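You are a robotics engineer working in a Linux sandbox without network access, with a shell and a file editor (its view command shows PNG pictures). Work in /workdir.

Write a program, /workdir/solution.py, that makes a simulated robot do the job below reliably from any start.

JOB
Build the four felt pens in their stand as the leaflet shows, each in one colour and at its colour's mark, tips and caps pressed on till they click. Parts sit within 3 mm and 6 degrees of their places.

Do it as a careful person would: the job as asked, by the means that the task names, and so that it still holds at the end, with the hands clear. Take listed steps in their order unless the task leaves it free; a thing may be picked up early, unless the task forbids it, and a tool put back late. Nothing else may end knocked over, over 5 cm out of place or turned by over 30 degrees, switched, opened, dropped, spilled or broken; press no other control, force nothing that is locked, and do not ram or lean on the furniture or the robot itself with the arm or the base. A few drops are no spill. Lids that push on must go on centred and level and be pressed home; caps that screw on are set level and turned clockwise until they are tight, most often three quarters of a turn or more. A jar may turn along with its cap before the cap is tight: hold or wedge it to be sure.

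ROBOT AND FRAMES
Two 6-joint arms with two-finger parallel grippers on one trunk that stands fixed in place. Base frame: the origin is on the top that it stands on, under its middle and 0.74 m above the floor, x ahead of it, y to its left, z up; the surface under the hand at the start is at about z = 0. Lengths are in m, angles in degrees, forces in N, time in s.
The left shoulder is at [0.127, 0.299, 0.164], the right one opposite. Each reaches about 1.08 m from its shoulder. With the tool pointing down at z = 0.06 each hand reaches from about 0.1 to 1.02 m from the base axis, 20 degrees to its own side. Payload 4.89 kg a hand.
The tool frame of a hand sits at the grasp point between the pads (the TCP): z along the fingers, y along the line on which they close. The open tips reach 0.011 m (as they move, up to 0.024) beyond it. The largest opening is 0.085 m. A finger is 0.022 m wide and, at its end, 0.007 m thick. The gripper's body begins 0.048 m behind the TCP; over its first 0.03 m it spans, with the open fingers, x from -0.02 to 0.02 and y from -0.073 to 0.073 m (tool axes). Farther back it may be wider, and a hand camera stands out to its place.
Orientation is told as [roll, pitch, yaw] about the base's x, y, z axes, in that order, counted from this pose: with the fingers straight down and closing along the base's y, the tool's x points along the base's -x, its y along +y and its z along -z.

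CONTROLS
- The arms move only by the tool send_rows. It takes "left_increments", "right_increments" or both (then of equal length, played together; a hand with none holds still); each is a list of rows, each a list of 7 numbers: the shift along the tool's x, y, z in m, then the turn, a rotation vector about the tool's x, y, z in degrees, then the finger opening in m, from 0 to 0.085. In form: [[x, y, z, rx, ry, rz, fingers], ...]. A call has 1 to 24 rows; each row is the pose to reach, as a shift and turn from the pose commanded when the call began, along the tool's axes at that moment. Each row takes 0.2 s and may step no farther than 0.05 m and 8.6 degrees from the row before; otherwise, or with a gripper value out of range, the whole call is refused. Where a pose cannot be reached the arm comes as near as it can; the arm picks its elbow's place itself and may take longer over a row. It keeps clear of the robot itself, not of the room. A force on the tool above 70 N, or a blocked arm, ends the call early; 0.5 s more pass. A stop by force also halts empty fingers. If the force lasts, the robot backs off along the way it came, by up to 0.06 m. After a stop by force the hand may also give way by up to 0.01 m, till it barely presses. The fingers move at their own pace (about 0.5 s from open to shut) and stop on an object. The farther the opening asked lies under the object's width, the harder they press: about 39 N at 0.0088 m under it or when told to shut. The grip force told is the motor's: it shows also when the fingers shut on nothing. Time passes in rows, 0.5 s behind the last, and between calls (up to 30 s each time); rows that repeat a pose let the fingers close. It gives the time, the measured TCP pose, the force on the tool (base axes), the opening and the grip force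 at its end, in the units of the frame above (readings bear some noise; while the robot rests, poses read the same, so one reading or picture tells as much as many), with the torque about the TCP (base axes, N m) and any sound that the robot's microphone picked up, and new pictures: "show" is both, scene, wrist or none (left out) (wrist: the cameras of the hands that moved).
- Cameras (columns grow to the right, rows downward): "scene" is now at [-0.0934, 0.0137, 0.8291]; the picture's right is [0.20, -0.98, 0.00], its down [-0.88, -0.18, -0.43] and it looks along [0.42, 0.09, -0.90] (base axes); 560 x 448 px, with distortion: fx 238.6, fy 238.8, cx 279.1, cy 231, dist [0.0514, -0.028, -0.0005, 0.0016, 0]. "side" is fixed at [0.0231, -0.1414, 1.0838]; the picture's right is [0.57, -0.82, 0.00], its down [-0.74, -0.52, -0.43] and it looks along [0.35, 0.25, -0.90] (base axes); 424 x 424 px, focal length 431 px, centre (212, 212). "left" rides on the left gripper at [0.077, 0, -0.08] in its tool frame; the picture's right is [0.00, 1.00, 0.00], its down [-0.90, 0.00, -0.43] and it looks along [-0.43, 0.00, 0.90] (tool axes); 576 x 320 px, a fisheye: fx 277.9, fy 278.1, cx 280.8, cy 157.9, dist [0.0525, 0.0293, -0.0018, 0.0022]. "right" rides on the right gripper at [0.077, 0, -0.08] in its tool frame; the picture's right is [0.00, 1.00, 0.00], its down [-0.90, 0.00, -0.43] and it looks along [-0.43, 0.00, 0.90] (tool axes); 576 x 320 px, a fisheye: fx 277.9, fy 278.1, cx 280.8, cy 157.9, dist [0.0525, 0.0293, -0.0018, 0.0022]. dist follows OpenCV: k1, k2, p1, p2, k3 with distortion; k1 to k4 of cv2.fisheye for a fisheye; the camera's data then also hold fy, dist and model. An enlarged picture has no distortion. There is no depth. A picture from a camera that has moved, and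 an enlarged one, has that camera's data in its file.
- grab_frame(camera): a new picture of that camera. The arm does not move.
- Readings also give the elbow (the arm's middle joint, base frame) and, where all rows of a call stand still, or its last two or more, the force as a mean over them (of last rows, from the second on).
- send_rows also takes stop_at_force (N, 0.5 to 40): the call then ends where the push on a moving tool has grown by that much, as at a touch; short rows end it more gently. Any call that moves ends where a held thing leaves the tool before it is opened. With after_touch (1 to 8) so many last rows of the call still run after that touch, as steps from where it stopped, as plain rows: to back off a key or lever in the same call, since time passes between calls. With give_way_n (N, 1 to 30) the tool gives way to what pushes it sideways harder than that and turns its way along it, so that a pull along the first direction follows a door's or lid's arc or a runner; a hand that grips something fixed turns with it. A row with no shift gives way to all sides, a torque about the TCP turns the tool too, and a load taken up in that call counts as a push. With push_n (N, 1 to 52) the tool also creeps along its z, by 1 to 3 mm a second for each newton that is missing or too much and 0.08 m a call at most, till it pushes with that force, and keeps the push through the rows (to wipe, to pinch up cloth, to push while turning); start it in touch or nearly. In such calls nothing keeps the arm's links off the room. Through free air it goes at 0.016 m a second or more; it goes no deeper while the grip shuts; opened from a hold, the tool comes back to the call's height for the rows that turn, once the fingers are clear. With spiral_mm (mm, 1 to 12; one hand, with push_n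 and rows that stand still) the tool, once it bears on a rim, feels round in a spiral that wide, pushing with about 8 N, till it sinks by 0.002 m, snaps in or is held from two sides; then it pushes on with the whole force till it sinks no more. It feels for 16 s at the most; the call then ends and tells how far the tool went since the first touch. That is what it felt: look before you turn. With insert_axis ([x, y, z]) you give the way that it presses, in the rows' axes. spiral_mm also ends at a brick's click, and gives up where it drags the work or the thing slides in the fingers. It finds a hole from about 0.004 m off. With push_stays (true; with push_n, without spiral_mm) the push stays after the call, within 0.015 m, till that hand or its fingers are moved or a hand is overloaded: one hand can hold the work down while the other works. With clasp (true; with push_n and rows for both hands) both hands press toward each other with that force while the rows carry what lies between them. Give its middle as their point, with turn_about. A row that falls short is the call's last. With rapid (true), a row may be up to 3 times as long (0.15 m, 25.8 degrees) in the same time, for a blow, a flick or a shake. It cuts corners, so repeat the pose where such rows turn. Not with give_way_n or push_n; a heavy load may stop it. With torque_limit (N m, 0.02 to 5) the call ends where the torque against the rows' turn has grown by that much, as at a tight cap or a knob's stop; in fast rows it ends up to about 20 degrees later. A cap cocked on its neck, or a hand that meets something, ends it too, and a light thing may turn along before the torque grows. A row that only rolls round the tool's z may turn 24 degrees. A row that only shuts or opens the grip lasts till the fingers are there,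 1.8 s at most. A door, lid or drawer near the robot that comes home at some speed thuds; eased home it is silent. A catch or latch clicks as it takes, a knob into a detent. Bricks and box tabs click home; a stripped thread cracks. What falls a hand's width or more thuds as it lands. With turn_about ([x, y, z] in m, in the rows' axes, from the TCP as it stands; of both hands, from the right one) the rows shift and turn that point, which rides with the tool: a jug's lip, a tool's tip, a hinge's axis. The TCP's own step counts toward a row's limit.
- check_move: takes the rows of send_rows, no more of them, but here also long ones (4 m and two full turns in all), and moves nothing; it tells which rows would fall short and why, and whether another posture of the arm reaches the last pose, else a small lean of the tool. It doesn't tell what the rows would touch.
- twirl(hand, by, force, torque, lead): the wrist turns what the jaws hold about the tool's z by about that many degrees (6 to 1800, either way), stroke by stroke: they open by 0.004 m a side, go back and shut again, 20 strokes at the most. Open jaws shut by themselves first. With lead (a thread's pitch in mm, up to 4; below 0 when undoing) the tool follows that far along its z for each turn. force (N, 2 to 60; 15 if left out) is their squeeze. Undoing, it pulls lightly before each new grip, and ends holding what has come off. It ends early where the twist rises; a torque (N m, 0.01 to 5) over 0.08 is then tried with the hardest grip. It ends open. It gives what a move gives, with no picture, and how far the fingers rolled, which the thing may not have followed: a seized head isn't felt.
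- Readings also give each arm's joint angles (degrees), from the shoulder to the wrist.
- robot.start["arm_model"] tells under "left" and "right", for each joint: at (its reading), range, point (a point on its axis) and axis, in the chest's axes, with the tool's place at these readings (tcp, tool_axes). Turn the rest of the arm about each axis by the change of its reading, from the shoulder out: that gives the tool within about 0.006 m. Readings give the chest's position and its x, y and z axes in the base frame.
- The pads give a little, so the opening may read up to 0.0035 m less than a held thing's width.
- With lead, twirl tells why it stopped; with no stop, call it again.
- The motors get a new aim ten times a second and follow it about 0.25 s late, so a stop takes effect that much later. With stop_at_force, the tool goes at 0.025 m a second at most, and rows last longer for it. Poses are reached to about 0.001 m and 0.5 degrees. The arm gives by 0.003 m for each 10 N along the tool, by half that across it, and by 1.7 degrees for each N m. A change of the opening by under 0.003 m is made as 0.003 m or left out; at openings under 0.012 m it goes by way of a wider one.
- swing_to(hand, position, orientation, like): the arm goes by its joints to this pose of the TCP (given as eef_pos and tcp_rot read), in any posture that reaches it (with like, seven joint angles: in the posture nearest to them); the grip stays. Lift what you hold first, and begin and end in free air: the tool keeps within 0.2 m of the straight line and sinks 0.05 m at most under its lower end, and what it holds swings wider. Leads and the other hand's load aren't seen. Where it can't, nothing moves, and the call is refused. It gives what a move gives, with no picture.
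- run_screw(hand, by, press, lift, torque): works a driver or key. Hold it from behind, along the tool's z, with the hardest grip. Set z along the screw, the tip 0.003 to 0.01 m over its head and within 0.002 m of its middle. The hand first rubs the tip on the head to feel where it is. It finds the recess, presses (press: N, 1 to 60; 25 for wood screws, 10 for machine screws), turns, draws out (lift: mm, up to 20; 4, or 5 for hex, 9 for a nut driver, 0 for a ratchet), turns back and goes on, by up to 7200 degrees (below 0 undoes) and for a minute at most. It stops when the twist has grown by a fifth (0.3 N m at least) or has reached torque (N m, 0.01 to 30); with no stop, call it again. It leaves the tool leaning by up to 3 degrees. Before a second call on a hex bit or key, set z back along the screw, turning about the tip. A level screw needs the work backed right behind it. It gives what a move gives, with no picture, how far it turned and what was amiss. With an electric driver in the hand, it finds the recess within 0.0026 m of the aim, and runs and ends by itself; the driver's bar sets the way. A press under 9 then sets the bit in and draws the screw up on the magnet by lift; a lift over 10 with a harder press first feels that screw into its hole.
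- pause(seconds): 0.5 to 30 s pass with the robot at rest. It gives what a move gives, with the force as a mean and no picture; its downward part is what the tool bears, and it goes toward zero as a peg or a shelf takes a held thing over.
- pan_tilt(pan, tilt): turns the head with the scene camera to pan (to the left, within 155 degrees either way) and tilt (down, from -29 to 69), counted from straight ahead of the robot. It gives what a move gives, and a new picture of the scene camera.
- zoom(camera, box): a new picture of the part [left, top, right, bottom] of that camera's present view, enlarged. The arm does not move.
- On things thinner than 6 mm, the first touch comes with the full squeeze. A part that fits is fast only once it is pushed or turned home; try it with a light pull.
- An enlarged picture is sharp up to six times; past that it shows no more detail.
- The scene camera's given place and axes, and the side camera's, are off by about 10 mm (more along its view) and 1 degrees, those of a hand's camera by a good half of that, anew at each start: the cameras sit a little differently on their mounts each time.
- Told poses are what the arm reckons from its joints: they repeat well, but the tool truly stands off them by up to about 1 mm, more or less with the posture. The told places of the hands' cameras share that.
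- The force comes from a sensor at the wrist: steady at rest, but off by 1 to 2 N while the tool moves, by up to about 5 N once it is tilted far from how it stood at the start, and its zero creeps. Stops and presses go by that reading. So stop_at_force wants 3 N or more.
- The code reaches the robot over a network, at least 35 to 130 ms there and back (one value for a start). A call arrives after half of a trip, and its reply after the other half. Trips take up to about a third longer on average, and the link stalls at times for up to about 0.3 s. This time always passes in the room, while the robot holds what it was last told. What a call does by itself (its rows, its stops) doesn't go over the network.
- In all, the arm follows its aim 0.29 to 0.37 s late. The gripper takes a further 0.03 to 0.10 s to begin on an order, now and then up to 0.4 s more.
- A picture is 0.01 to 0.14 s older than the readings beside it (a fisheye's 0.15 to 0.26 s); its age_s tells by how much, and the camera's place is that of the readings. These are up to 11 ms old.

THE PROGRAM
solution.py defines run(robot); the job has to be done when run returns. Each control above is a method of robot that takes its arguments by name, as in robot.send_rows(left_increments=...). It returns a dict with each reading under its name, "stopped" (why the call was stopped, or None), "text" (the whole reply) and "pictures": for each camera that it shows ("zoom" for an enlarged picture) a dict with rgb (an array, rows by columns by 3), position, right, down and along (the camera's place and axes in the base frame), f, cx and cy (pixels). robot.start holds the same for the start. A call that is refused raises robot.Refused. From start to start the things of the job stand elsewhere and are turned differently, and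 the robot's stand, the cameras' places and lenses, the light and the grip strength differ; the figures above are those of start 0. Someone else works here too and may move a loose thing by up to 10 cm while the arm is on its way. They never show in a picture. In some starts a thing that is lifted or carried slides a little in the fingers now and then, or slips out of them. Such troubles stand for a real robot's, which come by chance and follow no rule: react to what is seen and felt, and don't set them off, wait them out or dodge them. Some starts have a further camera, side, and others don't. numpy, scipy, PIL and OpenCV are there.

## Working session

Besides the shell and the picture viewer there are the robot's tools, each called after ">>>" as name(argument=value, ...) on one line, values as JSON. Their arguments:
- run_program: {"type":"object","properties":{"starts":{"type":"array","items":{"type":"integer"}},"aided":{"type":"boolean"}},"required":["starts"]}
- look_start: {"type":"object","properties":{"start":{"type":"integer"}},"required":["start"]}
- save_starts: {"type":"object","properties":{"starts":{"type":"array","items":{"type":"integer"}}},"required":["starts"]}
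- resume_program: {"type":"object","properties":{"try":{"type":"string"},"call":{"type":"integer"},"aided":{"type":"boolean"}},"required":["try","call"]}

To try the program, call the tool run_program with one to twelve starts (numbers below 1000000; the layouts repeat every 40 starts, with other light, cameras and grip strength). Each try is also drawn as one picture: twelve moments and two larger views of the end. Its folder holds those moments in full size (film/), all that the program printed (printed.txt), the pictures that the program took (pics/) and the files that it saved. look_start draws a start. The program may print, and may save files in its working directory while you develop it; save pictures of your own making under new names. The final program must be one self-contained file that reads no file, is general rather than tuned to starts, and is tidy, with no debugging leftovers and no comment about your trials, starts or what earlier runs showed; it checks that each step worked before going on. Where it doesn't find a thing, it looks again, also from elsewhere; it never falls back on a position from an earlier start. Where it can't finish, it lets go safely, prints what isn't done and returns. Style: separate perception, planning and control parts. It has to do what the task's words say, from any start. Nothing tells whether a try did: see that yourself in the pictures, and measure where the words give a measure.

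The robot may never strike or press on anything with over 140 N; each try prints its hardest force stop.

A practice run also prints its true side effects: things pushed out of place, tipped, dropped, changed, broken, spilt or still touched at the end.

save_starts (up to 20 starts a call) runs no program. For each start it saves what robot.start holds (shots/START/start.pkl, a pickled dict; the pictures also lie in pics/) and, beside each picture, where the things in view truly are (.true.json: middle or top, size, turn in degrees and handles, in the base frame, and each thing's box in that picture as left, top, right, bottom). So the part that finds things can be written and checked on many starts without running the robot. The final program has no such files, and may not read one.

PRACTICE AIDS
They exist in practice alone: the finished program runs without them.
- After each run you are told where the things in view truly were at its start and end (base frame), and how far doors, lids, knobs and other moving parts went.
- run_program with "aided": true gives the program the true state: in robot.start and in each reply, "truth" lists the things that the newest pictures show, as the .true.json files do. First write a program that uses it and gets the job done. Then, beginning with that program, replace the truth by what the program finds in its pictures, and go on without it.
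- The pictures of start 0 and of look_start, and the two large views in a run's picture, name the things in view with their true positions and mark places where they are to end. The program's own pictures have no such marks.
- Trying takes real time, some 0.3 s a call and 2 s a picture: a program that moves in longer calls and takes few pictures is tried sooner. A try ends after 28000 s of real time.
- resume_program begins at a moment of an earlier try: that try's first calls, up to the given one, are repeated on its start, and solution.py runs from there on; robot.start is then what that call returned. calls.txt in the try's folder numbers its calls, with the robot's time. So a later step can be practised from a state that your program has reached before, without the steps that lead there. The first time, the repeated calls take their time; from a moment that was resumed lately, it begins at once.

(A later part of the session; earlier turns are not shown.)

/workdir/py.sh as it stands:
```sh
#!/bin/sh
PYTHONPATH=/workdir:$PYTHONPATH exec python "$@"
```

```bash
cd /workdir && sed -n 331,640p src/30_perception.py
```

```text
    return max(board, Board(turned(board.frame, turn(np.pi * UP), board.middle)), key=evidence)


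def calibrate(camera, views):
    """Finds how a camera sits on its hand from views of the stand taken from several sides.

    Returns the stand, or None if the views do not agree on one place for it.
    """
    sightings = [(view, find_stand([view])) for view in views]
    sightings = [(view, stand) for view, stand in sightings if stand]
    if len(sightings) < max(4, len(views) - 2):
        return None
    spots = np.vstack([Stand.row(Stand.pitch, y) for y in (Stand.hole_y, Stand.mark_y)])
    first = sightings[0][1].frame

    def unpack(values):
        return (pose(turn(values[3:6]), values[:3]),
                first @ pose(turn(values[9:]), values[6:9]))

    def misses(values):
        correction, frame = unpack(values)
        pixels = [view.project(apply(frame, spots), view.told @ correction)
                  - view.project(apply(stand.frame, spots)) for view, stand in sightings]
        on_table = np.r_[frame[2, :2] / (0.1 * DEG), frame[2, 3] / (2 * MM)]
        return np.r_[np.ravel(pixels), values[:3] / 0.015, values[3:6] / (2 * DEG), on_table]

    solution = least_squares(misses, np.zeros(12), x_scale=MM)
    if np.sqrt(np.mean(solution.fun ** 2)) > 1.2:
        return None
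    camera.correction, frame = unpack(solution.x)
    return Stand(frame)


def is_supported(shape, middles, axes, blocks, slack=3 * MM):
    """For many poses of a part: whether it stands on something or lies with both halves on it."""
    heights = np.linspace(0, shape.length, 11)
    under = unit(axes * axes[:, 2:] - UP)[:, None] * shape.radius_at(heights)[:, None]
    belly = middles[:, None] + (heights - shape.length / 2)[:, None] * axes[:, None] + under
    gaps = belly[..., 2] - ground_height(belly, blocks, -2 * MM)
    reach = belly[..., 2] - ground_height(belly, blocks, 3 * MM)
    halves = np.sort([reach[:, :6].min(1), reach[:, 5:].min(1)], axis=0)
    return (gaps.min(1) > -slack) & (np.where(np.abs(axes[:, 2]) > 0.95, *halves) < slack)


def contour_match(shape, middles, axes, view):
    """For many poses of a part: how much of its rough contour lies near edges of the picture."""
    sight = unit(middles - view.eye)
    side = unit(np.cross(sight, axes))
    ahead, steep = np.cross(side, sight), np.abs((sight * axes).sum(1))[:, None]
    flank = np.sqrt(1 - np.minimum(steep ** 2, 1)) * shape.length / 9
    marks = [(middles + (height - shape.length / 2) * axes + sign * shape.radius_at(height) * side,
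              sign * side * flank)
             for height in np.linspace(0.06, 0.9, 9) * shape.length for sign in (-1, 1)]
    for (sign, radius), angle in itertools.product(zip((-1, 1), shape.radii[[2, -3]]),
                                                   np.arange(18, 180, 36) * DEG):
        across, out = np.cos(angle) * side, sign * np.sin(angle) * ahead
        marks.append((middles + sign * shape.length / 2 * axes + radius * (across + steep * out),
                      radius * (steep * across + out)))
    points, normals = (np.stack(half, 1) for half in zip(*marks))
    inner, outer = (points + sign * 1.5 * MM * unit(normals) for sign in (-1, 1))
    contrast = norm(view.sample(view.shades, inner) - view.sample(view.shades, outer))
    evidence = ramp(contrast, 0.5, 3.5) * (0.3 + 0.7 * view.sample(view.likeness["plastic"], inner))
    return (evidence * norm(normals)).sum(1) / norm(normals).sum(1)


def rough_scores(shape, middles, axes, views):
    """How well many poses of a part match the views; one that stands shows its colour on top."""
    heights = np.linspace(0.15, 0.7, 4) * shape.length
    spine = np.stack([middles + (height - shape.length / 2) * axes
                      for height in heights if not shape.is_white(height)], axis=1)
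    standing = np.abs(axes[:, 2]) > 0.95
    spine[standing] = middles[standing, None] + (shape.length / 2 - shape.radius) * UP
    total, count = np.zeros(len(middles)), np.full(len(middles), 0.1)
    for view in views:
        shown = view.frames(spine).all(1) & view.sees(middles)
        filled = shown & (view.sample(view.likeness["plastic"], spine).mean(1) > 0.45)
        if filled.any():
            total[filled] += contour_match(shape, middles[filled], axes[filled], view)
        count += shown
    return total / count


def midway(image, distance):
    """For each cell of a top map: how much there is at this distance on two opposite sides."""
    steps = np.round(distance / MAP_CELL * heading(np.arange(0, 180, 10) * DEG)).astype(int)
    return np.max([np.minimum(np.roll(image, step, (0, 1)), np.roll(image, -step, (0, 1)))
                   for step in steps[:, :2]], axis=0)


def resting_poses(shape, views, blocks):
    """Batches of middles and axes with which a part would cover plastic in the views.

    It may lie or stand on the table or a block, or lean from there on a higher block.
    """
    ways = [(0, slope) for slope in (0, 12, 22, 32, 44, 58, 90)]
    ways += [(block.size[2], slope) for block in blocks for slope in (0, 9, 90)]
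    for top, slope in ways:
        rise, run = np.sin(slope * DEG), np.cos(slope * DEG)
        height = top + rise * shape.length / 2 + run * shape.radius
        above = shape.length / 2 - shape.radius if slope == 90 else 0
        plastic, _, points = top_map(views, "plastic", height + above)
        plastic = cv2.erode(plastic, np.ones((2, 2), np.uint8))
        if shape.is_white(shape.length / 2 + above):
            plastic = np.max([midway(plastic, gap * MM) for gap in (0, 6, 11)], axis=0)
        cells = points[plastic > 0.7] - above * UP
        cells = cells[(ground_height(cells, blocks, -4 * MM) <= top)
                      & (ground_height(cells, blocks, 4 * MM + run * rise * shape.length) >= top)]
        level = run * heading(np.arange(0, 360, 10) * DEG)
        if slope == 0:
            axes = level
        elif slope == 90:
            axes = np.array([UP, -UP])[shape.radii[[1, -2]] > 0.04 * shape.length]
        else:
            axes = np.vstack([level + rise * UP, level - rise * UP])
            cells = cells[ground_height(cells, blocks, shape.length / 2) > top]
        for batch in np.array_split(cells, len(cells) // 400 + 1):
            yield np.repeat(batch, len(axes), axis=0), np.tile(axes, (len(batch), 1))


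def loose_guesses(shape, views, blocks, taken):
    """Distinct poses of parts of a shape outside the taken solids, the most promising first."""
    found = [np.zeros((0, 7))]
    for middles, axes in resting_poses(shape, views, blocks):
        keep = is_supported(shape, middles, axes, blocks)
        if keep.any():
            scores = rough_scores(shape, middles[keep], axes[keep], views)
            found.append(np.c_[scores, middles[keep], axes[keep]][scores > 0.4])
    poses = np.vstack(found)
    for solid in taken:
        poses = poses[solid.distance(poses[:, 1:4]) > 0]
    return best_poses(shape, poses, 2 * shape.radius, 120 * DEG)


def best_poses(shape, poses, spacing, spread):
    """Parts from rows of (score, middle, axis), best first, each well apart from better ones."""
    while len(poses):
        middle, axis = poses[poses[:, 0].argmax(), 1:].reshape(2, 3)
        yield Part(shape, "", pose(swing(UP, axis), middle - axis * shape.length / 2))
        apart = (norm(poses[:, 1:4] - middle) > spacing) | (poses[:, 4:] @ axis < np.cos(spread))
        poses = poses[apart]


def surface_samples(part, views, screens):
    """The colour and likeness to plastic where a part faces the cameras; its flanks mirror."""
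    points, normals = part.shape.surface
    points, normals = apply(part.frame, points), normals @ part.frame[:3, :3].T
    samples = [np.zeros((0, 5))]
    for view in views:
        facing = (unit(view.eye - points) * normals).sum(1)
        values = [view.sample(image, points[None])[0]
                  for image in (view.rgb, view.likeness["plastic"])]
        shown = (facing > 0.3) & view.sees(points, screens)
        samples.append(np.column_stack([facing, *values])[shown])
    samples = np.vstack(samples)
    samples = samples[np.argsort(-samples[:, 0])]
    samples = samples[:max(len(samples) // 3, np.count_nonzero(samples[:, 0] > 0.6))]
    return samples[:, 1:4], samples[:, 4]


def read_colour(part, views, screens):
    """The name of a part's colour, and how much its surface looks like such a part's, 0 to 1."""
    rgb, plastic = surface_samples(part, views, screens)
    if len(rgb) < 8:
        return "", 0.0
    red, green, blue = np.median(rgb.T / (rgb.sum(1) + 1), axis=1)
    leads = {"red": red - green - 0.17, "green": green - (red + blue) / 2 - 0.033,
             "blue": blue - max(red, green) - 0.055, "black": 0, "": min(red, green) - blue - 0.085}
    colour = max(leads, key=leads.get)
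    white = band_brightness(part, views, screens) / (np.median(rgb.min(1)) + 1)
    return colour, bool(colour) * ramp(plastic.mean(), 0.2, 0.7) * (1 + ramp(white, 1.15, 1.5)) / 2


def band_brightness(part, views, screens):
    """How bright a part's white band appears; infinite if no view faces one."""
    normals = heading(np.arange(0, 360, 15) * DEG) @ part.frame[:3, :3].T
    values = []
    for view, band in itertools.product(views, part.shape.bands):
        points = part.at(band.mean()) + part.shape.radius_at(band.mean()) * normals
        facing = (unit(view.eye - points) * normals).sum(1) > min(2.6 * MM / np.ptp(band), 0.85)
        points = points[facing & view.sees(points, screens)]
        if len(points):
            rings = points + np.linspace(-MM, MM, 5)[:, None, None] * part.axis
            values.extend(view.sample(view.rgb, rings).min(2).max(0))
    return np.median(values) if values else np.inf


def ends_match(cap, views):
    """Tells whether a cap looks hollow at its mouth and not at its top, where views show them."""
    ring = CAP.radius * heading(np.arange(0, 360, 15) * DEG) @ cap.frame[:3, :3].T
    votes = 0.0
    for view, (sign, end) in itertools.product(views, ((-1, cap.at(0)), (1, cap.top))):
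        facing = sign * unit(view.eye - end) @ cap.axis
        if facing > 0.25 and view.sees(end[None])[0]:
            colours = view.sample(view.rgb, end + np.array([0.3 * ring, 0.88 * ring]))
            bore, rim = np.median(colours.sum(2), axis=1)
            votes += sign * facing * (bore / (rim + 1) - 0.7)
    return votes >= 0


def refine_part(part, views, blocks, reach=2 * MM):
    """Fits a resting part to the views; returns it, coloured, and a trust from 0 to 1."""
    screens = [block.solids[0] for block in blocks]
    if part.upright:
        slack = (3, 3, 1, 1, 1, 1)
    else:
        slack = (3, 3, 2, 8, 8, 8) if len(views) > 1 else (3, 3, 0.3, 1, 1, 8)
    part, support = fit_outline(part, views, slack, reach, screens)
    colour, look = read_colour(part, views, screens)
    if part.upright:
        likely = any(slot.shape is part.shape and slot.is_under(part.middle)
                     for block in blocks for slot in block.slots)
    else:
        likely = (is_supported(part.shape, part.middle[None], part.axis[None], blocks)[0]
                  and (part.shape is not CAP or ends_match(part, views)))
    return replace(part, colour=colour), float(support * look * (1 if likely else 0.8))


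def polish(part, trust, views, blocks):
    """Fits a doubtful part anew from poses around it, as its shadow may have misled the fit."""
    best = part, trust
    if trust < FULL_TRUST and not part.upright:
        shifts = np.array(list(itertools.product(range(-6, 7), range(-6, 7), [0]))) * MM
        spun = [turn(angle * DEG * UP) @ part.axis for angle in range(-15, 16, 5)]
        middles = np.repeat(part.middle + shifts, len(spun), axis=0)
        axes = np.tile(spun, (len(shifts), 1))
        poses = np.c_[rough_scores(part.shape, middles, axes, views), middles, axes]
        for guess in itertools.islice(best_poses(part.shape, poses, 2.1 * MM, 12 * DEG), 6):
            best = max(best, refine_part(guess, views, blocks), key=lambda sighting: sighting[1])
    return best


def fit_held(part, view, tool):
    """Finds a part in the fingers; returns it and the trust in that.

    It is taken to have slid far only if that fits the picture much better.
    """
    about = pose(tool[:3, :3], apply(tool, 0.018 * UP))
    best, to_beat = (part, 0.0), 0.0
    for x, z, tilt in sorted(itertools.product((0, -4, 4), (0, 4, -4, 8, 12), (0, -10, 10)),
                             key=lambda slide: norm(np.array(slide) * [2, 1, 0.6])):
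        frame = turned(part.frame, turn(tilt * DEG * tool[:3, 1]), about[:3, 3])
        guess = replace(part, frame=shifted(frame, tool[:3, :3] @ [x, 0, z] * MM))
        found, support = fit_outline(guess, [view], (1, 1, 2, 0.7, 3, 0.7), 2.5 * MM, about=about)
        if support > to_beat:
            best, to_beat = (found, support), support + (0.05 if x or z or tilt else 0.15)
        if support > 0.7:
            break
    return best


def find_clip(cap, view):
    """The direction of an upright cap's clip, seen from straight above, or None.

    The clip shows as two flanks that mirror each other, and an outer end.
    """
    angles = np.arange(360) * DEG

    def ring(*shares):
        radii = CAP.radius + CAP.clip * np.array(shares)[:, None, None]
        return view.sample(view.shades, cap.at(0.88 * CAP.length) + radii * heading(angles)).mean(0)

    inner, outer = ring(0.35, 0.5, 0.65, 0.8), ring(1.3, 1.5)
    slope = np.roll(inner, -2, axis=0) - np.roll(inner, 2, axis=0)
    flanks = -sum(np.roll(slope, k, axis=0) * np.roll(slope, -k, axis=0) for k in range(7, 14))
    end = norm(np.mean([np.roll(inner - outer, k, axis=0) for k in range(-8, 9)], axis=0))
    scores = np.cbrt(flanks.sum(1) * end)
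    return angles[scores.argmax()] if scores.max() > 2.5 else None


def find_parts(shapes, views, blocks, known=()):
    """Searches the views for parts that lie about or stand in a holder, the surest first.

    `known` are solids of things that are not to be taken for such parts.
    """
    sightings, taken = [], list(known)

    def is_worth_trying(guess):
        tries = sum(part.shape is guess.shape and guess.overlaps(part) for part, _ in sightings)
        return tries < 4 and any(view.frames(np.array([guess.at(0), guess.top])).all()
                                 and view.sees(guess.middle[None], taken)[0] for view in views)

    def try_out(guesses, count):
        for guess in itertools.islice(filter(is_worth_trying, guesses), count):
            part, trust = refine_part(guess, views, blocks)
            if 0.7 * LEAST_TRUST < trust < FULL_TRUST:
                part, trust = max((part, trust), refine_part(part, views, blocks, 3.5 * MM),
                                  key=lambda sighting: sighting[1])
            sightings.append((part, trust))
            taken.extend(part.solids if trust > FULL_TRUST else [])

    try_out([part for block in blocks for part in block.slots if part.shape in shapes], None)
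    for shape in sorted(shapes, key=lambda each: -each.radius):
        try_out(loose_guesses(shape, views, blocks, taken), 20)
    return distinct([polish(part, trust, views, blocks)
                     for part, trust in distinct(sightings, 0.45 * LEAST_TRUST)], LEAST_TRUST)


def distinct(sightings, least_trust):
    """Those sightings, the surest first, that are trusted enough and overlap no surer one."""
    kept = []
    for part, trust in sorted(sightings, key=lambda sighting: -sighting[1]):
        if trust > least_trust and not any(part.overlaps(other) for other, _ in kept):
            kept.append((part, trust))
    return kept
```

```bash
cd /workdir && cat exp/hard.py exp/bench.py exp/h2.py dev.py; ls runs | tr '\n' ' '; df -h /workdir | tail -1
```

```text
"hard finder cases: hard.py [v] N..."
from dev import *
C=[('026_start56',508,4,CAP,(398,-267,18)),('026_start56',508,(505,506),CAP,(398,-267,18)),('026_start41',48,4,CORE,(299,287,57)),('026_start56',81,4,CORE,(308,185,57)),
('026_start49',369,4,CORE,(271,252,31)),('026_start49',24,4,BARREL,(346,318,66)),('026_start46',34,4,BARREL,(350,250,44)),('025_start44',45,range(65,77),CORE,(57,54,4))]
for k in [int(a) for a in sys.argv[1:] if a!='v'] or range(len(C)):
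    run,z0,zs,sh,p=C[k];p=np.array(p)*MM;R=Run(run);V=[R.view(z) for z in range(z0,z0+8)];stand=find_stand(V);B=[stand,*find_holders(V,stand)];lf=find_leaflet(V)
    W=V[:4] if zs==4 else [R.view(z) for z in zs];known=stand.prints+lf.solids+[s for q in stand.slots for s in q.solids]
    t0=time.time();r=find_parts(STEPS[STEPS.index(sh):],W,B,known)
    print(k,f'{time.time()-t0:.0f}s',[(str(q),(q.middle-p)*1e3,round(np.arcsin(q.axis[2])/DEG),round(t,2)) for q,t in r if norm(q.middle-p)<.025],'weak:',[(str(q),round(t,2)) for q,t in r if t<.6],flush=True)
    if 'v' in sys.argv:
        for n,g in enumerate(loose_guesses(sh,W,B,known)):
            if norm(g.middle-p)<.025: q,t=refine_part(g,W,B);print('   ',n,(g.middle-p)*1e3,round(np.arcsin(g.axis[2])/DEG),rough_scores(sh,g.middle[None],g.axis[None],W)*100,round(t,2),(q.middle-p)*1e3)
"survey benchmark: bench.py RUN..."
from dev import *
for run in sys.argv[1:]:
    R=Run(run);V=[R.view(i) for i in range(R.o,R.o+8)];t0=time.time()
    stand=find_stand(V);B=[stand,*find_holders(V,stand)];lf=find_leaflet(V)
    T=truth(int(run.split('start')[1]));out=[];ims=[]
    for W,sg in ((V[:4],1),(V[4:],-1)):
        for p,t in find_parts(STEPS,W,B,stand.prints+(lf.solids if lf else [])):
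            if p.middle[1]*sg<-.06: continue
            d=min(norm(p.middle-x['centre']) for x in T if p.shape.name in x['name'])
            out.append((STEPS.index(p.shape),f"{'' if d<.003 else '?' if d<.012 else '!'}{p.colour[::2][:2]}{'^' if p.upright else ''}{t*100:.0f}"))
    print(run,f'{time.time()-t0:.0f}s',*[STEPS[k].name[:3]+': '+' '.join(o for i,o in out if i==k) for k in range(4)],flush=True)
from dev import *
R=Run('029_start90');V=[R.view(z) for z in range(53,61)];stand=find_stand(V);B=[b for b in [stand,*find_holders(V,stand)] if b];W=[R.view(113),R.view(114)]
G=list(itertools.islice(loose_guesses(CAP,W,B,[]),2));g=np.random.default_rng(0);ims=[]
for p in G:
    q0,t0=refine_part(p,W,B)
    r=[refine_part(replace(p,frame=shifted(turned(p.frame,turn(g.normal(0,4,3)*DEG),p.middle),g.normal(0,1,3)*MM)),W,B) for k in range(25)]
    q,t=max(r,key=lambda e:e[1]);print(np.array(sorted(e[1] for e in r))*100,q.middle*1e3,np.arcsin(q.axis[2])/DEG,read_colour(q,W,[]),q0.middle*1e3,np.arcsin(q0.axis[2])/DEG)
for x in (q0,q):
    for v in W:
        im=draw(v,[],scale=2);pt=apply(x.frame,x.outline(local(x.frame,v.eye))[0])
        for u in (v.project(pt)+.5)*2-.5: cv2.circle(im,(int(round(u[0])),int(round(u[1]))),1,(255,0,255),-1)
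        ims.append(cv2.getRectSubPix(im,(340,480),tuple(map(float,2*v.project(x.middle[None])[0]))))
sheet(ims,cols=4,w=340)
import glob,json,pickle,sys,time,types
import numpy as np,cv2
S=types.ModuleType('S');sys.modules['S']=S
for f in sorted(glob.glob('/workdir/src/*.py')): exec(compile(open(f).read(),f,'exec'),S.__dict__)
globals().update({k:v for k,v in S.__dict__.items() if not k.startswith('__')})
np.set_printoptions(precision=1,suppress=True,linewidth=170)
def pic(f):
    p=json.load(open(f.replace('.png','.json')));p['rgb']=cv2.imread(f)[:,:,::-1].copy();return p
def zooms(run): return sorted(glob.glob(f'/workdir/runs/{run}/pics/*zoom.png'),key=lambda f:int(f.split('/')[-1].split('_')[0]))
def truth(st):
    seen={}
    for f in glob.glob(f'/workdir/shots/{st%40}/pics/*.true.json'):
        for t in json.load(open(f))['things']: seen[(t['name'],tuple(t['centre']))]=t
    return list(seen.values())
def draw(view,things,out=None,scale=1,screens=()):
    im=cv2.resize(np.clip(view.raw[...,::-1],0,255).astype(np.uint8),None,fx=scale,fy=scale,interpolation=cv2.INTER_CUBIC)
    for t in things:
        if t is None: continue
        p,_=t.outline(local(t.frame,view.eye));p=apply(t.frame,p);p=p[view.sees(p,screens)]
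        for u in (view.project(p)+.5)*scale-.5: cv2.circle(im,(int(round(u[0])),int(round(u[1]))),0,(255,0,255),-1)
    if out: cv2.imwrite(out,im)
    return im
import re
class Run:
    "views of a logged run under its calibration"
    def __init__(s,name):
        s.name=name;s.start,s.rec=pickle.load(open(f'/workdir/runs/{name}/rec.pkl','rb'));s.files=zooms(name)
        s.cams={k:HandCamera(s.start['pictures'][k]) for k in('left','right')};s.z=[];last={}
        for n,kw,r in s.rec:
            if isinstance(r,str): continue
            if n=='zoom': s.z.append((kw['camera'],r['pictures']['zoom'],last))
            elif 't' in r: last=r
        L=[l for l in open(f'/workdir/runs/{name}/log.txt') if ' calib ' in l and 'None' not in l]
        for l in L:
            side=s.z[int(l.split()[2][1:])][0]
            _,t,r=[np.array(x.split(),float) for x in re.findall(r'\[(.*?)\]',l)];s.cams[side].correction=pose(turn(r*DEG),t*MM)
        s.o=int(' walls ' in open(f'/workdir/runs/{name}/log.txt').read())
        for k,c in s.cams.items(): c.set_balance([s.view(i) for i in range(s.o,8+s.o) if s.z[i][0]==k])
    def tool(s,i):
        side,p,r=s.z[i];return pose(Rotation.from_euler('xyz',r[side+'_tcp_rot'],degrees=True).as_matrix()@FINGERS_DOWN,r[side+'_eef_pos'])
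    def view(s,i):
        side,p,r=s.z[i];return View({**p,'rgb':cv2.imread(s.files[i])[:,:,::-1].copy()},s.cams[side],finger_boxes(s.tool(i),r[side+'_grip_width']+MM))
def sheet(ims,out='/workdir/pics/m.png',cols=3,w=512):
    ims=[cv2.resize(i,(w,int(w*i.shape[0]/i.shape[1])),interpolation=cv2.INTER_AREA) for i in ims];h=max(i.shape[0] for i in ims)
    ims=[np.pad(i,((0,h-i.shape[0]),(0,0),(0,0))) for i in ims];ims+=[ims[0]*0]*(-len(ims)%cols)
    cv2.imwrite(out,np.vstack([np.hstack(ims[k:k+cols]) for k in range(0,len(ims),cols)]))
002_start0 003_start0 004_start0 005_start0 006_start0 007_start0 008_start0 009_start1 009_start10 009_start11 009_start12 009_start14 009_start15 009_start17 009_start2 009_start4 009_start5 009_start6 009_start7 010_start0 010_start1 010_start2 011_start0 011_start12 011_start2 012_start12 012_start2 013_start0 013_start12 013_start2 014_start0 014_start12 014_start2 014_start5 015_start0 016_start0 017_start0 018_start1 018_start4 018_start9 019_start0 019_start10 019_start12 019_start2 019_start5 019_start7 020_start7 021_start0 021_start1 021_start10 021_start11 021_start12 021_start14 021_start16 021_start3 021_start4 021_start5 021_start6 021_start7 022_start10 022_start12 022_start13 022_start14 022_start15 022_start16 022_start17 022_start18 022_start6 022_start7 022_start8 022_start9 023_start19 023_start2 023_start20 023_start21 023_start22 023_start23 023_start24 023_start25 023_start26 023_start27 023_start28 023_start8 024_start19 024_start2 024_start20 024_start21 024_start22 024_start24 024_start25 024_start27 024_start29 024_start8 025_start13 025_start21 025_start24 025_start29 025_start3 025_start44 025_start45 025_start57 026_start41 026_start44 026_start46 026_start49 026_start51 026_start55 026_start56 026_start58 027_start47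 027_start54 027_start81 027_start84 027_start89 027_start91 027_start96 027_start98 028_start50 028_start60 028_start62 028_start63 028_start65 028_start66 028_start67 028_start68 029_start100 029_start102 029_start103 029_start105 029_start106 029_start107 029_start108 029_start90 good_022.py good_024.py good_025.py good_027.py good_029.py /dev/vda        252G  8.3G   73G  11% /
```

```bash
cd /workdir && (./py.sh exp/hard.py > /tmp/hard.txt 2>&1 & ./py.sh exp/bench.py 029_start90 027_start54 027_start91 027_start96 026_start44 027_start47 027_start81 027_start84 027_start89 027_start98 > /tmp/bench.txt 2>&1; wait); cat /tmp/hard.txt /tmp/bench.txt
```

```text
0 4s [('black cap', array([-0.2, -0.1, -0.9]), -23, 0.77)] weak: []
1 1s [('black cap', array([-0.1, -0.3, -0.6]), -23, 0.82)] weak: []
2 9s [('green ink core', array([-0.2, -0.5, -0.4]), -89, 0.71)] weak: [('green cap', 0.57)]
3 8s [('blue ink core', array([ 1. , -0.4, -0.8]), -89, 0.72)] weak: []
4 13s [('green ink core', array([ 0.6,  0.1, -0.5]), 7, 0.8), ('black tip', array([  5. , -11.3, -11.5]), 52, 0.6)] weak: [('black tip', 0.6), ('black tip', 0.52), ('blue tip', 0.49)]
5 16s [('red barrel', array([-0.7,  1.2, -0.2]), 90, 0.61)] weak: []
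6 10s [('black barrel', array([0.4, 0.6, 0. ]), 90, 0.68)] weak: []
7 25s [('black ink core', array([-0. , -0.9,  0.7]), 0, 0.66)] weak: [('blue tip', 0.49)]
029_start90 28s bar: bu^72 rd^71 ba^66 ge^65 ink: ge^85 ba^82 bu^78 rd^70 tip: rd89 bu82 ge78 ba^68 cap: ge93 rd77 ba73 !bu72
027_start54 33s bar: bu^80 rd^77 ge^67 ba^66 ink: ge^85 ba^84 rd^84 bu^82 tip: rd86 ge83 bu80 ba^76 cap: !bu91 ba85 ge83 rd82
027_start91 26s bar: bu^78 ba^72 ge^71 rd^69 ink: ba^84 ge^84 bu^81 rd^77 tip: bu91 ba88 rd^82 ?ge54 cap: !bu90 ge89 rd87 ba52
027_start96 23s bar: bu^75 ge^71 rd^71 ba^68 ink: ge^88 bu^86 ba^82 rd^81 tip: bu88 ge88 rd^85 ba^72 cap: rd^90 ge84 !bu83 ba82
026_start44 27s bar: rd^69 bu^58 ge^51 ba^48 ink: bu^72 ge^65 rd^64 ba^59 !ba^52 tip: !ba46 ba^82 bu82 rd^82 ge^82 !bu49 cap: rd96 !bu95 ge85 ba62
027_start47 21s bar: ge^71 bu^67 rd^67 ba^66 ink: bu^85 ge^83 ba^82 rd^73 tip: !ba48 rd90 bu88 ge85 ba55 cap: rd^93 !bu86 ge85 ba^83
027_start81 24s bar: bu^80 ba^70 ge^69 rd^67 ink: ba^87 ge^87 rd^82 bu^82 !ba^54 tip: ba86 ge86 rd^83 bu^80 cap: !ba^46 ge95 !bu94 rd93 ba72
027_start84 28s bar: rd^79 bu^68 ba^68 ge^67 ink: ba^85 bu^83 ge^83 rd^81 !ba53 !ba^55 tip: !ba54 !ba49 bu78 ba^74 ge^74 rd^74 cap: ge90 !bu88 rd82 ba77
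027_start89 27s bar: bu^87 ba^73 rd^70 ge^69 ink: ba^88 ge^85 rd^85 bu^82 !ba55 tip: !ba53 !ba52 !ba47 ba87 ge86 rd83 bu83 cap: rd88 rd93 !bu86 ge^85 ba69
027_start98 24s bar: bu^83 ge^82 ba^77 rd^75 ink: rd^86 bu^85 ba^85 ge^82 !ba^49 tip: rd89 ge^79 ba^77 bu^75 cap: rd87 !bu86 ba77 ge69
```

```bash
cd /workdir && cat src/40_planning.py
```

```text
# ======================================================================================
# Planning
# ======================================================================================

ROW_SHIFT, ROW_TURN = 0.045, 8 * DEG  # the most that one row of a move may do
CARRYING_SHIFT = 0.025  # the same with a part in the fingers
HOVER = 22 * MM  # the gap at which a hand stops to look before it goes down
CRUISE_HEIGHT = 0.142  # a hand and its load travel above this, clear of a finished pen
WAITING_HEIGHT = 0.3
FINGER_GAP = 1.2 * MM  # the least room between a finger and what it passes
GROUND_GAP = 1.3 * MM  # between the fingertips and what a part lies on
TWISTING_OPENING = 30 * MM
TWIST_LIMITS = np.array([150, 90, 45, 20]) * DEG  # the less room, the less a cap is turned at once
YAWS = np.arange(0, 360, 15) * DEG
# Angles in degrees between the fingers and a part that they hold, each with its cost.
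FITTING_SLANTS = {0: 0, 20: 0.3, -20: 0.5, 45: 0.6, 55: 1, -45: 1.2, 35: 1.3, 65: 1.6, -60: 1.8}
LAYING_SLANTS = {sign * (90 + off): abs(off) / 40 for sign in (-1, 1) for off in range(-40, 41, 10)}


class World:
    """What is known of the things on the table."""

    def __init__(self):
        self.stand = self.rack = self.board = self.leaflet = None
        self.walls = NEAREST_WALLS
        self.holes = {}  # colour: number of its hole in the stand
        self.loose = {}  # (shape, colour): the part, where it was last seen
        self.built = {colour: [] for colour in COLOURS}  # colour: the shapes fitted so far

    @property
    def blocks(self):
        return [block for block in (self.stand, self.rack, self.board) if block]

    def seated(self, shape, colour):
        return self.stand.seated(shape, colour, self.holes[colour])

    def place(self, key):
        """Notes that a part, told by its shape and colour, is now in its pen."""
        self.loose.pop(key, None)
        self.built[key[1]].append(key[0])

    def neighbours(self, part):
        """The loose parts close to a part, nearest first, but for its like in their holders."""
        near = [each for each in self.loose.values() if norm(each.middle - part.middle) < 0.07
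                and each.key != part.key and not (each.upright and each.shape is part.shape)]
        return sorted(near, key=lambda each: norm(each.middle - part.middle))

    def pens(self, but=None):
        """The pens in the stand as solids, as far as they are built."""
        return [solid for colour, shapes in self.built.items() if colour != but
                for shape in shapes if shape is not CORE
                for solid in self.seated(shape, colour).solids]

    def solids(self, but=None):
        """All that is in the way, except one pen (by colour) or one part (by shape and colour)."""
        things = [*self.blocks, self.leaflet] + [p for key, p in self.loose.items() if key != but]
        return [*fixtures(self.walls), *self.pens(but),
                *(solid for thing in things if thing for solid in thing.solids)]


class Space:
    """The free space of one arm among some solids."""

    def __init__(self, base, solids):
        self.base, self.solids = base, solids
        self.centres = np.array([solid.centre for solid in solids])
        self.extents = np.array([solid.extent for solid in solids])

    def room(self, points, radii, enough=0.02):
        """The least gap between balls about these points and the solids, up to `enough`."""
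        middle = points.mean(0)
        spread = (norm(points - middle) + radii).max()
        near = np.flatnonzero(norm(self.centres - middle) - self.extents - spread < enough)
        return min([enough] + [(self.solids[k].distance(points) - radii).min() for k in near
                               if self.solids[k].distance(middle) - spread < enough])

    def part_room(self, part, enough=0.02):
        return min(self.room(rod.spine(5 * MM), rod.radius, enough) for rod in part.solids)

    def load_room(self, load, frame):
        """The room around a held part, which has to keep well away from the arm that holds it."""
        own_arm = Space(self.base, Posture.holding(self.base, frame).upper_rods)
        part = moved(load, frame)
        return min(self.part_room(part) - 4 * MM, own_arm.part_room(part, 0.05) - 0.024)

    def clearance(self, frame, opening, leeway=0):
        """The least room around the arm and hand; far below zero if the pose cannot be taken."""
        posture = Posture.holding(self.base, frame)
        points, rooms = hand_skin(round(opening, 3))
        points = apply(frame, points)
        if posture.ease < -leeway or (points[:, 2] - rooms).min() < -MM:
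            return -1.0
        arm = np.vstack([posture.wrist_points, posture.upper_rods[3].spine(0.04)])
        shoulder = posture.upper_rods[1].spine(0.03)
        return min(self.room(points[rooms == 0], 0), self.room(points[rooms > 0], rooms[rooms > 0]),
                   self.room(arm, 0.055), arm[:, 2].min() - 0.06, self.room(shoulder, 0.065))

    def way_down(self, frame, opening, height):
        """The least room on the way straight down to a frame from this far above it."""
        least = np.inf
        for lift in (0, *np.arange(height, 0, -0.025)):
            least = min(least, self.clearance(shifted(frame, lift * UP), opening))
            if least < 0:
                break
        return least

    def strain(self, frame, room):
        """A cost for a pose that is tight for the hand or for the arm."""
        ease = Posture.holding(self.base, frame).ease
        return 2 * ramp(room, 4 * MM, 0) + 0.3 * ramp(room, 0.02, 0) + ramp(ease, 0.04, 0)

    def routes(self, start, goal, openings, load=None, gap=6 * MM):
        """Free ways up and across to above a goal, as rows; `openings` are those at both ends."""
        def is_free(frame, gap):
            return (self.clearance(frame, max(openings), 8 * MM - gap) > gap
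                    and (not load or self.load_room(load, frame) > gap))

        if self.clearance(goal, openings[1]) < min(gap, 0):
            return
        cruise = max(start[2, 3], goal[2, 3])
        if norm((goal - start)[:2, 3]) > 0.02:
            cruise = CRUISE_HEIGHT + max(overhang(each, load) for each in (start, goal))
        tried = set()
        for height in cruise + np.array([0, 0.02, 0.05, 0.09, 0.14, -0.025, -0.05, -0.075]):
            lifts = tuple(max(height - frame[2, 3], 0) for frame in (start, goal))
            first, last = shifted(start, lifts[0] * UP), shifted(goal, lifts[1] * UP)
            if (lifts not in tried and is_free(first, gap) and is_free(last, gap + 2 * MM)
                    and self.way_down(goal, openings[1], lifts[1]) > min(gap, 0)):
                for path in sweeps(self.base, first, last):
                    rows = eased(path, CARRYING_SHIFT)
                    if all(is_free(frame, gap) for frame in rows):
                        yield straight(start, first) + (rows if load else eased(path, ROW_SHIFT))
                        break
            tried.add(lifts)


def lowest_fingertip(frame):
    return apply(frame, fingertip(0) * UP)[2] - PAD_HALF_WIDTH * abs(frame[2, 0])


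def overhang(frame, load):
    """How far the fingers, or what they hold, reach below the TCP."""
    ends = apply(frame, [load.at(0), load.top])[:, 2] if load else []
    return frame[2, 3] - min([lowest_fingertip(frame), *ends])


def eased(frame_at, row_shift):
    """Rows along a path, given as a function from 0 to 1, that start and end gently."""
    count = 1
    while True:
        shares = np.linspace(0, 1, count + 1)
        frames = [frame_at(share) for share in shares - 0.07 * np.sin(2 * np.pi * shares)]
        excess = max(max(norm(b[:3, 3] - a[:3, 3]) / row_shift,
                         norm(turn_vector(b[:3, :3] @ a[:3, :3].T)) / ROW_TURN)
                     for a, b in zip(frames, frames[1:]))
        if excess <= 1 and count > 1:
            return frames[1:]
        count = max(int(count * excess), count) + 1


def straight(start, goal, row_shift=ROW_SHIFT):
    """Rows along the straight line from one tool frame to another."""
    shift, spin = goal[:3, 3] - start[:3, 3], turn_vector(goal[:3, :3] @ start[:3, :3].T)
    return eased(lambda share: pose(turn(share * spin) @ start[:3, :3],
                                    start[:3, 3] + share * shift), row_shift)


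def sweeps(base, start, goal):
    """Paths along which the joints turn smoothly: the direct one, then ever wider detours.

    On a detour the arm is drawn in or raised midway, or the hand is first set upright.
    """
    def curve(second, third):
        return lambda t: Posture(base, (1 - t) ** 2 * ((1 - t) * first + 3 * t * second)
                                 + t ** 2 * (3 * (1 - t) * third + t * last)).frame

    first, last = ends = np.array([Posture.holding(base, each).values for each in (start, goal)])
    for tuck, arch in ((0, 0), (0.09, 0), (0.2, 0), (-0.07, 0.07), (0, 0.16)):
        yield curve(*np.linspace(first, last, 4)[1:3] + [0, -tuck, arch, 0, 0, 0])
    for reach in (0.45, 0.3):
        yield curve(*ends * [1, 0, 1, 0, 0, 1] + [0, reach, 0, 0, 0, 0])


def drawn_back(frame):
    """The nearest tool frame that is above the leaflet, and clear of the walls and the shelf."""
    return pose(frame[:3, :3], [min(frame[0, 3], 0.52), min(frame[1, 3], 0.45), WAITING_HEIGHT])


def rest_posture(base, load=None):
    """Where an arm waits: beside the work, or, the right one when empty, turned away from it."""
    azimuth, reach = (np.sign(base[1]) * 28, 0.36) if load or base[1] > 0 else (-160, 0.48)
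    return Posture(base, np.array([azimuth * DEG, reach, WAITING_HEIGHT, 0, 0, 0]))


def viewpoints(base, present, target, offset):
    """Tool frames that aim the hand's camera at a target from about this offset, best first."""
    aim = swing(-UP, -unit(offset))
    axes = [aim @ turn(yaw * UP) @ turn([0, CAMERA_GAZE, 0]) @ FINGERS_DOWN for yaw in YAWS[::2]]
    roll = Posture.holding(base, present).roll
    for eye in (target + stretch * offset for stretch in (1, 1.2, 1.5)):
        postures = [Posture.holding(base, pose(each, eye - each @ CAMERA_PLACE)) for each in axes]
        postures.sort(key=lambda each: abs(each.roll - roll) + 2 * ramp(each.ease, 0.04, 0))
        for posture in postures:
            if posture.ease > 0 and not any(rod.hides(eye, around(target, 0.025)).any()
                                            for rod in posture.upper_rods):
                yield posture.frame


def sight_lines(part, solids):
    """Offsets from which none of the solids hides a lying part, best first."""
    back = np.array([part.at(0), part.middle, part.top]) + part.shape.radius * UP
    for lean, side in itertools.product((20, 32, 8), (55, -125, 125, -55, 90, -90, 0, 180)):
        aside = np.tan(lean * DEG) * heading(bearing(part.axis) + side * DEG)
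        offset = 0.22 * unit(UP + aside)
        if not any(solid.hides(part.middle + offset, back).any() for solid in solids):
            yield offset


def camera_pose(eye, yaw, lean):
    """The tool frame with its camera at `eye`, leaning and turned from looking straight down."""
    axes = turn(yaw * UP) @ turn([0, CAMERA_GAZE - lean, 0]) @ FINGERS_DOWN
    return pose(axes, eye - axes @ CAMERA_PLACE)


def survey_poses(base, repeat):
    """Spots that cover an arm's half of the table, each with a tool frame high above it.

    Repeated searches cover more of the table, each time from somewhere else.
    """
    spots = [(0.32, y) for y in (0.48, 0.32, 0.16, 0)]
    if repeat:
        spots += [(0.12, y) for y in (0, 0.17, 0.34, 0.58)] + [(0.32, 0.64)]
        spots += [(0.54, y) for y in (0.6, 0.42, 0.24)]
    for x, y in np.array(spots) * [1, np.sign(base[1])]:
        eye = np.array([np.clip(x, 0.3, 0.43), min(y, 0.44), 0.39 if x < 0.4 else 0.365])
        eye += bool(repeat) * 0.04 * heading(2.4 * repeat)
        yield np.array([x, y, 0]), camera_pose(eye, 0, np.arctan2(x - eye[0], eye[2]))


def calibration_poses(stand):
    """Tool frames that show the stand from many sides and in several parts of the picture."""
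    sights = ((0, 0, 0.33, 0.11), (0, 0, 0.33, -0.11), (0, -22, 0.3, 0), (0, 30, 0.27, 0),
              (70, 5, 0.3, 0.08), (-70, 5, 0.3, -0.08))
    for spin, scale in ((0, 1), (-35, 0.85), (35, 0.85)):
        for yaw, lean, distance, aside in sights[::-1] if spin else sights:
            yaw, lean = (yaw + spin) * DEG, lean * DEG
            offset = turn(yaw * UP) @ turn([0, -lean, 0]) @ [0, aside, distance]
            yield camera_pose(stand.middle + scale * offset, yaw, lean)


@dataclass(frozen=True, eq=False)
class Grasp:
    """A way to take a part: the tool's frame, and the part as it then sits in that frame."""

    frame: np.ndarray
    held: Part
    width: float
    opening: float
    cost: float

    @property
    def lift(self):
        """How far over the grasp the fingers are clear of the part and it of its holder."""
        part = moved(self.held, self.frame)
        highest = max(part.top[2], part.at(0)[2]) + part.shape.radius * norm(part.axis[:2])
        return HOVER + highest - lowest_fingertip(self.frame)


def side_hold(slant, depth):
    """A part's frame in the tool, its foot where it meets the pads, and the pads' length on it.

    The part's axis slants from the tool's -z; the pads' corner reaches `depth` beyond it.
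    """
    sign = 1 if slant >= 0 else -1
    axis = np.array([-np.sin(slant), 0, -np.cos(slant)])
    belly = sign * np.array([-np.cos(slant), 0, np.sin(slant)])
    corner = np.array([np.copysign(PAD_HALF_WIDTH, belly[0]), 0, fingertip(0)])
    line = corner - depth * belly + np.arange(-30, 30, 0.25)[:, None] * MM * axis
    chord = line[(np.abs(line[:, 0]) <= PAD_HALF_WIDTH) & (line[:, 2] <= fingertip(0))]
    across = np.array([0.0, 1.0, 0.0])
    return pose(np.c_[np.cross(across, axis), across, axis], chord[0]), norm(chord[-1] - chord[0])


def side_grasps(part, to_fit, lean=0.0):
    """Grasps across a part's waist: those that can fit it, or those that can lay it down.

    The hand may lean sideways, about the axis of a lying part.
    """
    shape, axis = part.shape, part.axis
    depth = min(shape.radius - GROUND_GAP, 7 * MM) - (shape.radius + 0.01) * abs(lean)
    if part.upright:
        axis, closings = np.sign(axis[2]) * UP, heading(YAWS)
        depth = PAD_HALF_WIDTH if to_fit else depth
    else:
        closings = [sign * turn(lean * axis) @ unit(np.cross(UP, axis)) for sign in (-1, 1)]
    for slant, cost in (FITTING_SLANTS if to_fit else LAYING_SLANTS).items():
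        hold, chord = side_hold(slant * DEG, depth)
        best = shape.grip[0] if to_fit else shape.waist.mean() - chord / 2
        for entry in best + np.array([0] if part.upright else range(-30, 31, 3)) * MM:
            contact = min(entry + chord, shape.waist[1]) - max(entry, shape.waist[0])
            if contact < 5 * MM or (to_fit and entry < shape.grip[1]):
                continue
            held = replace(part, frame=shifted(hold, -entry * hold[:3, 2]))
            for closing in closings:
                frame = pose(np.c_[np.cross(closing, axis), closing, axis],
                             part.at(entry) - entry * axis) @ inverse(held.frame)
                if -frame[2, 2] > np.cos(57 * DEG):
                    yield Grasp(frame, held, 2 * shape.radius, 2 * (shape.radius + shape.clip),
                                cost + 2 * abs(entry - best) / np.ptp(shape.waist) + 15 * abs(lean))


def end_grasps(part):
    """Grasps of a lying cap or ink core by its two ends; the hand may lean about its axis."""
    shape = part.shape
    if shape not in (CAP, CORE) or abs(part.axis[2]) > 0.2:
        return
    for sign, x, lean in itertools.product((-1, 1), np.array([0, -5, 5]) * MM,
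                                           np.array([0, -20, 20]) * DEG):
        closing = sign * unit(part.axis * [1, 1, 0])
        axes = np.c_[np.cross(closing, -UP), closing, -UP] @ turn([0, lean, 0])
        corner = PAD_HALF_WIDTH * abs(axes[2, 0]) + x * axes[2, 0]
        depth = min((shape.radius - GROUND_GAP - corner) / np.cos(lean), 6 * MM)
        if depth > 2.5 * MM:
            frame = pose(axes, part.middle - axes @ [x, 0, fingertip(shape.length) - depth])
            yield Grasp(frame, moved(part, inverse(frame)), shape.length, shape.length + 2 * MM,
                        1.5 + 100 * abs(x) + 3 * abs(lean))


def laying_grasps(part):
    """Grasps with which a part can at least be taken to another spot."""
    leans = [0] if part.upright else [0, -11 * DEG, 11 * DEG]
    grasps = [grasp for lean in leans for grasp in side_grasps(part, False, lean)]
    return [*grasps, *end_grasps(part)]


def free_grasps(space, grasps):
    """Those of the grasps that have room, each with its fingers opened to suit, best first."""
    waiting = []
    for grasp in sorted(grasps, key=lambda each: each.cost):
        while waiting and waiting[0].cost < grasp.cost:
            yield waiting.pop(0)
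        room = space.way_down(shifted(grasp.frame, 2 * FINGER_GAP * UP), grasp.opening, grasp.lift)
        if (room > 2 * FINGER_GAP and space.clearance(grasp.frame, grasp.opening) > 0
                and space.load_room(grasp.held, shifted(grasp.frame, CRUISE_HEIGHT * UP)) > 0.008):
            hemmed_in = space.way_down(grasp.frame, grasp.opening, 0.2) < 0
            cost = grasp.cost + space.strain(grasp.frame, room / 2) + 3 * hemmed_in
            waiting.append(replace(grasp, opening=grasp.opening + min(room, 12 * MM), cost=cost))
            waiting.sort(key=lambda each: each.cost)
    yield from waiting


def entry_depth(shape):
    """How far a part goes down from where it first meets its place till it is seated."""
    rim = {BARREL: Stand.hole_depth, CAP: TIPPED.length}.get(shape, BARREL.length)
    return rim - shape.seat


def release_opening(shape):
    return 2 * (shape.radius + shape.clip) + 10 * MM


def finger_stop(frame, shape, seat):
    """How far over its seat a part has to be let go, so that the fingers clear the barrel."""
    rim = seat.at(entry_depth(shape))[2]
    return max(rim + 2 * MM - lowest_fingertip(frame), 0) if shape is CORE else 0


def fittings(space, held, seat):
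    """Tool frames in which a held part would sit in its seat, best first."""
    found = []
    for yaw in YAWS:
        frame = pose(turn(yaw * UP), seat.at(0)) @ inverse(held.frame)
        stop = finger_stop(frame, held.shape, seat)
        room = space.way_down(shifted(frame, stop * UP), release_opening(held.shape),
                              entry_depth(held.shape) + HOVER - stop)
        if room > 3 * MM:
            posture = Posture.holding(space.base, frame)
            found.append((space.strain(frame, room) + 0.1 * abs(posture.roll), frame))
    return [frame for _, frame in sorted(found, key=lambda entry: entry[0])]


def direct_grasps(part, seat, space, seat_space):
    """Grasps with which a part can be taken where it is and put into its seat."""
    fits = {}
    grasps = [grasp for each in part.alike for grasp in side_grasps(each, to_fit=True)]
    for grasp in free_grasps(space, grasps):
        key = grasp.held.frame.round(4).tobytes()
        if key not in fits:
            fits[key] = bool(fittings(seat_space, grasp.held, seat))
        if fits[key]:
            yield grasp


def layings(space, held, present):
    """Tool frames that put a held part on a free spot of the table, handy for a direct grasp.

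    A part that is held along the fingers is stood on its foot; any other is laid on its side.
    """
    down, height = -held.axis, held.shape.length / 2
    if down[2] < np.cos(30 * DEG):
        down, height = unit(UP - held.axis[2] * held.axis), held.shape.radius
    level = swing(down, -UP)
    spots = [np.array([x, y, height])
             for x in np.arange(0.14, 0.47, 0.02) for y in np.arange(-0.5, 0.51, 0.02)]
    costs = [norm(spot - present[:3, 3]) + 0.3 * ramp(norm((spot - space.base)[:2]), 0.36, 0.25)
             - 12 * space.room(spot[None], held.shape.length / 2, 0.04) for spot in spots]
    roll = Posture.holding(space.base, present).roll
    for spot in (spots[k] for k in np.argsort(costs)[:200]):
        found = []
        for axes in (turn(yaw * UP) @ level for yaw in YAWS[::2]):
            frame = pose(axes, spot - axes @ held.middle)
            if (space.part_room(moved(held, frame)) > 0.015
                    and space.way_down(frame, laying_opening(held), 0.04) > 4 * MM):
                options = [g for g in side_grasps(moved(held, frame), to_fit=True) if g.cost < 0.7]
                follow = next(free_grasps(space, options), None)
                if follow and follow.cost < 1.3:
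                    twist = abs(Posture.holding(space.base, frame).roll - roll)
                    found.append((follow.cost + space.strain(frame, 1) + 0.1 * twist, frame))
        yield from (frame for _, frame in sorted(found, key=lambda entry: entry[0])[:2])


def laying_opening(held):
    return release_opening(held.shape) if abs(held.axis[1]) < 0.5 else held.shape.length + 0.012


def rolls(space, part):
    """Strokes of the shut fingers over a lying part that roll it into the open, best first.

    Each is the tool frame at the first touch and the shift from there.
    """
    found = []
    along, waist = unit(part.axis * [1, 1, 0]), part.at(part.shape.waist.mean())
    before = space.room(waist[None], 0, 0.065)
    for sign, travel in itertools.product((-1, 1), np.array([15, 11, 8, 5, 3]) * MM):
        way = sign * np.cross(UP, along)
        rolled = replace(part, frame=shifted(part.frame, travel * way))
        gain = space.room(waist[None] + travel * way, 0, 0.065) - before
        if gain < MM or space.part_room(rolled) < min(space.part_room(part), 0) - MM:
            continue
        for yaw, slide in itertools.product(YAWS[::3], np.array([0, -4, 4]) * MM):
            half = PAD_HALF_WIDTH - 4 * MM * np.sin(yaw) ** 2
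            touch = waist + slide * along + (half - travel - 2 * MM) * way + part.shape.radius * UP
            frame = pose(turn((bearing(way) + yaw) * UP) @ FINGERS_DOWN, touch + fingertip(0) * UP)
            if travel < 1.4 * half and all(space.way_down(each, 0, HOVER) > FINGER_GAP
                                           for each in (frame, shifted(frame, 2 * travel * way))):
                found.append((0.1 * abs(slide) - gain - half, frame, 2 * travel * way))
    return [stroke for _, *stroke in sorted(found, key=lambda entry: entry[0])]


def upright_grips(space, tip_point, yaws, opening, twist=0.0):
    """Upright tool frames with the fingertips at a point and room to twist, best first."""
    found = []
    for yaw in yaws:
        frame = pose(turn(yaw * UP) @ FINGERS_DOWN, tip_point + fingertip(0) * UP)
        roll = Posture.holding(space.base, frame).roll
        room = min(space.way_down(turned(frame, turn(angle * UP), tip_point), opening, 0.04)
                   for angle in np.linspace(0, twist, int(abs(twist) / 0.5) + 2))
        if room > 3 * MM and abs(roll - twist) < 170 * DEG:
            found.append((space.strain(frame, room) + 0.1 * abs(roll - twist / 2), frame))
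    return [frame for _, frame in sorted(found, key=lambda entry: entry[0])]


def twisting_grips(space, cap, clip, angle):
    """Upright tool frames that hold a standing cap beside its clip and can turn it, best first."""
    return [frame for askew in np.array([0, -16, 16, -32, 32]) * DEG
            for frame in upright_grips(space, cap.at(30 * MM), clip + askew + [0, np.pi],
                                       TWISTING_OPENING, angle)]
```

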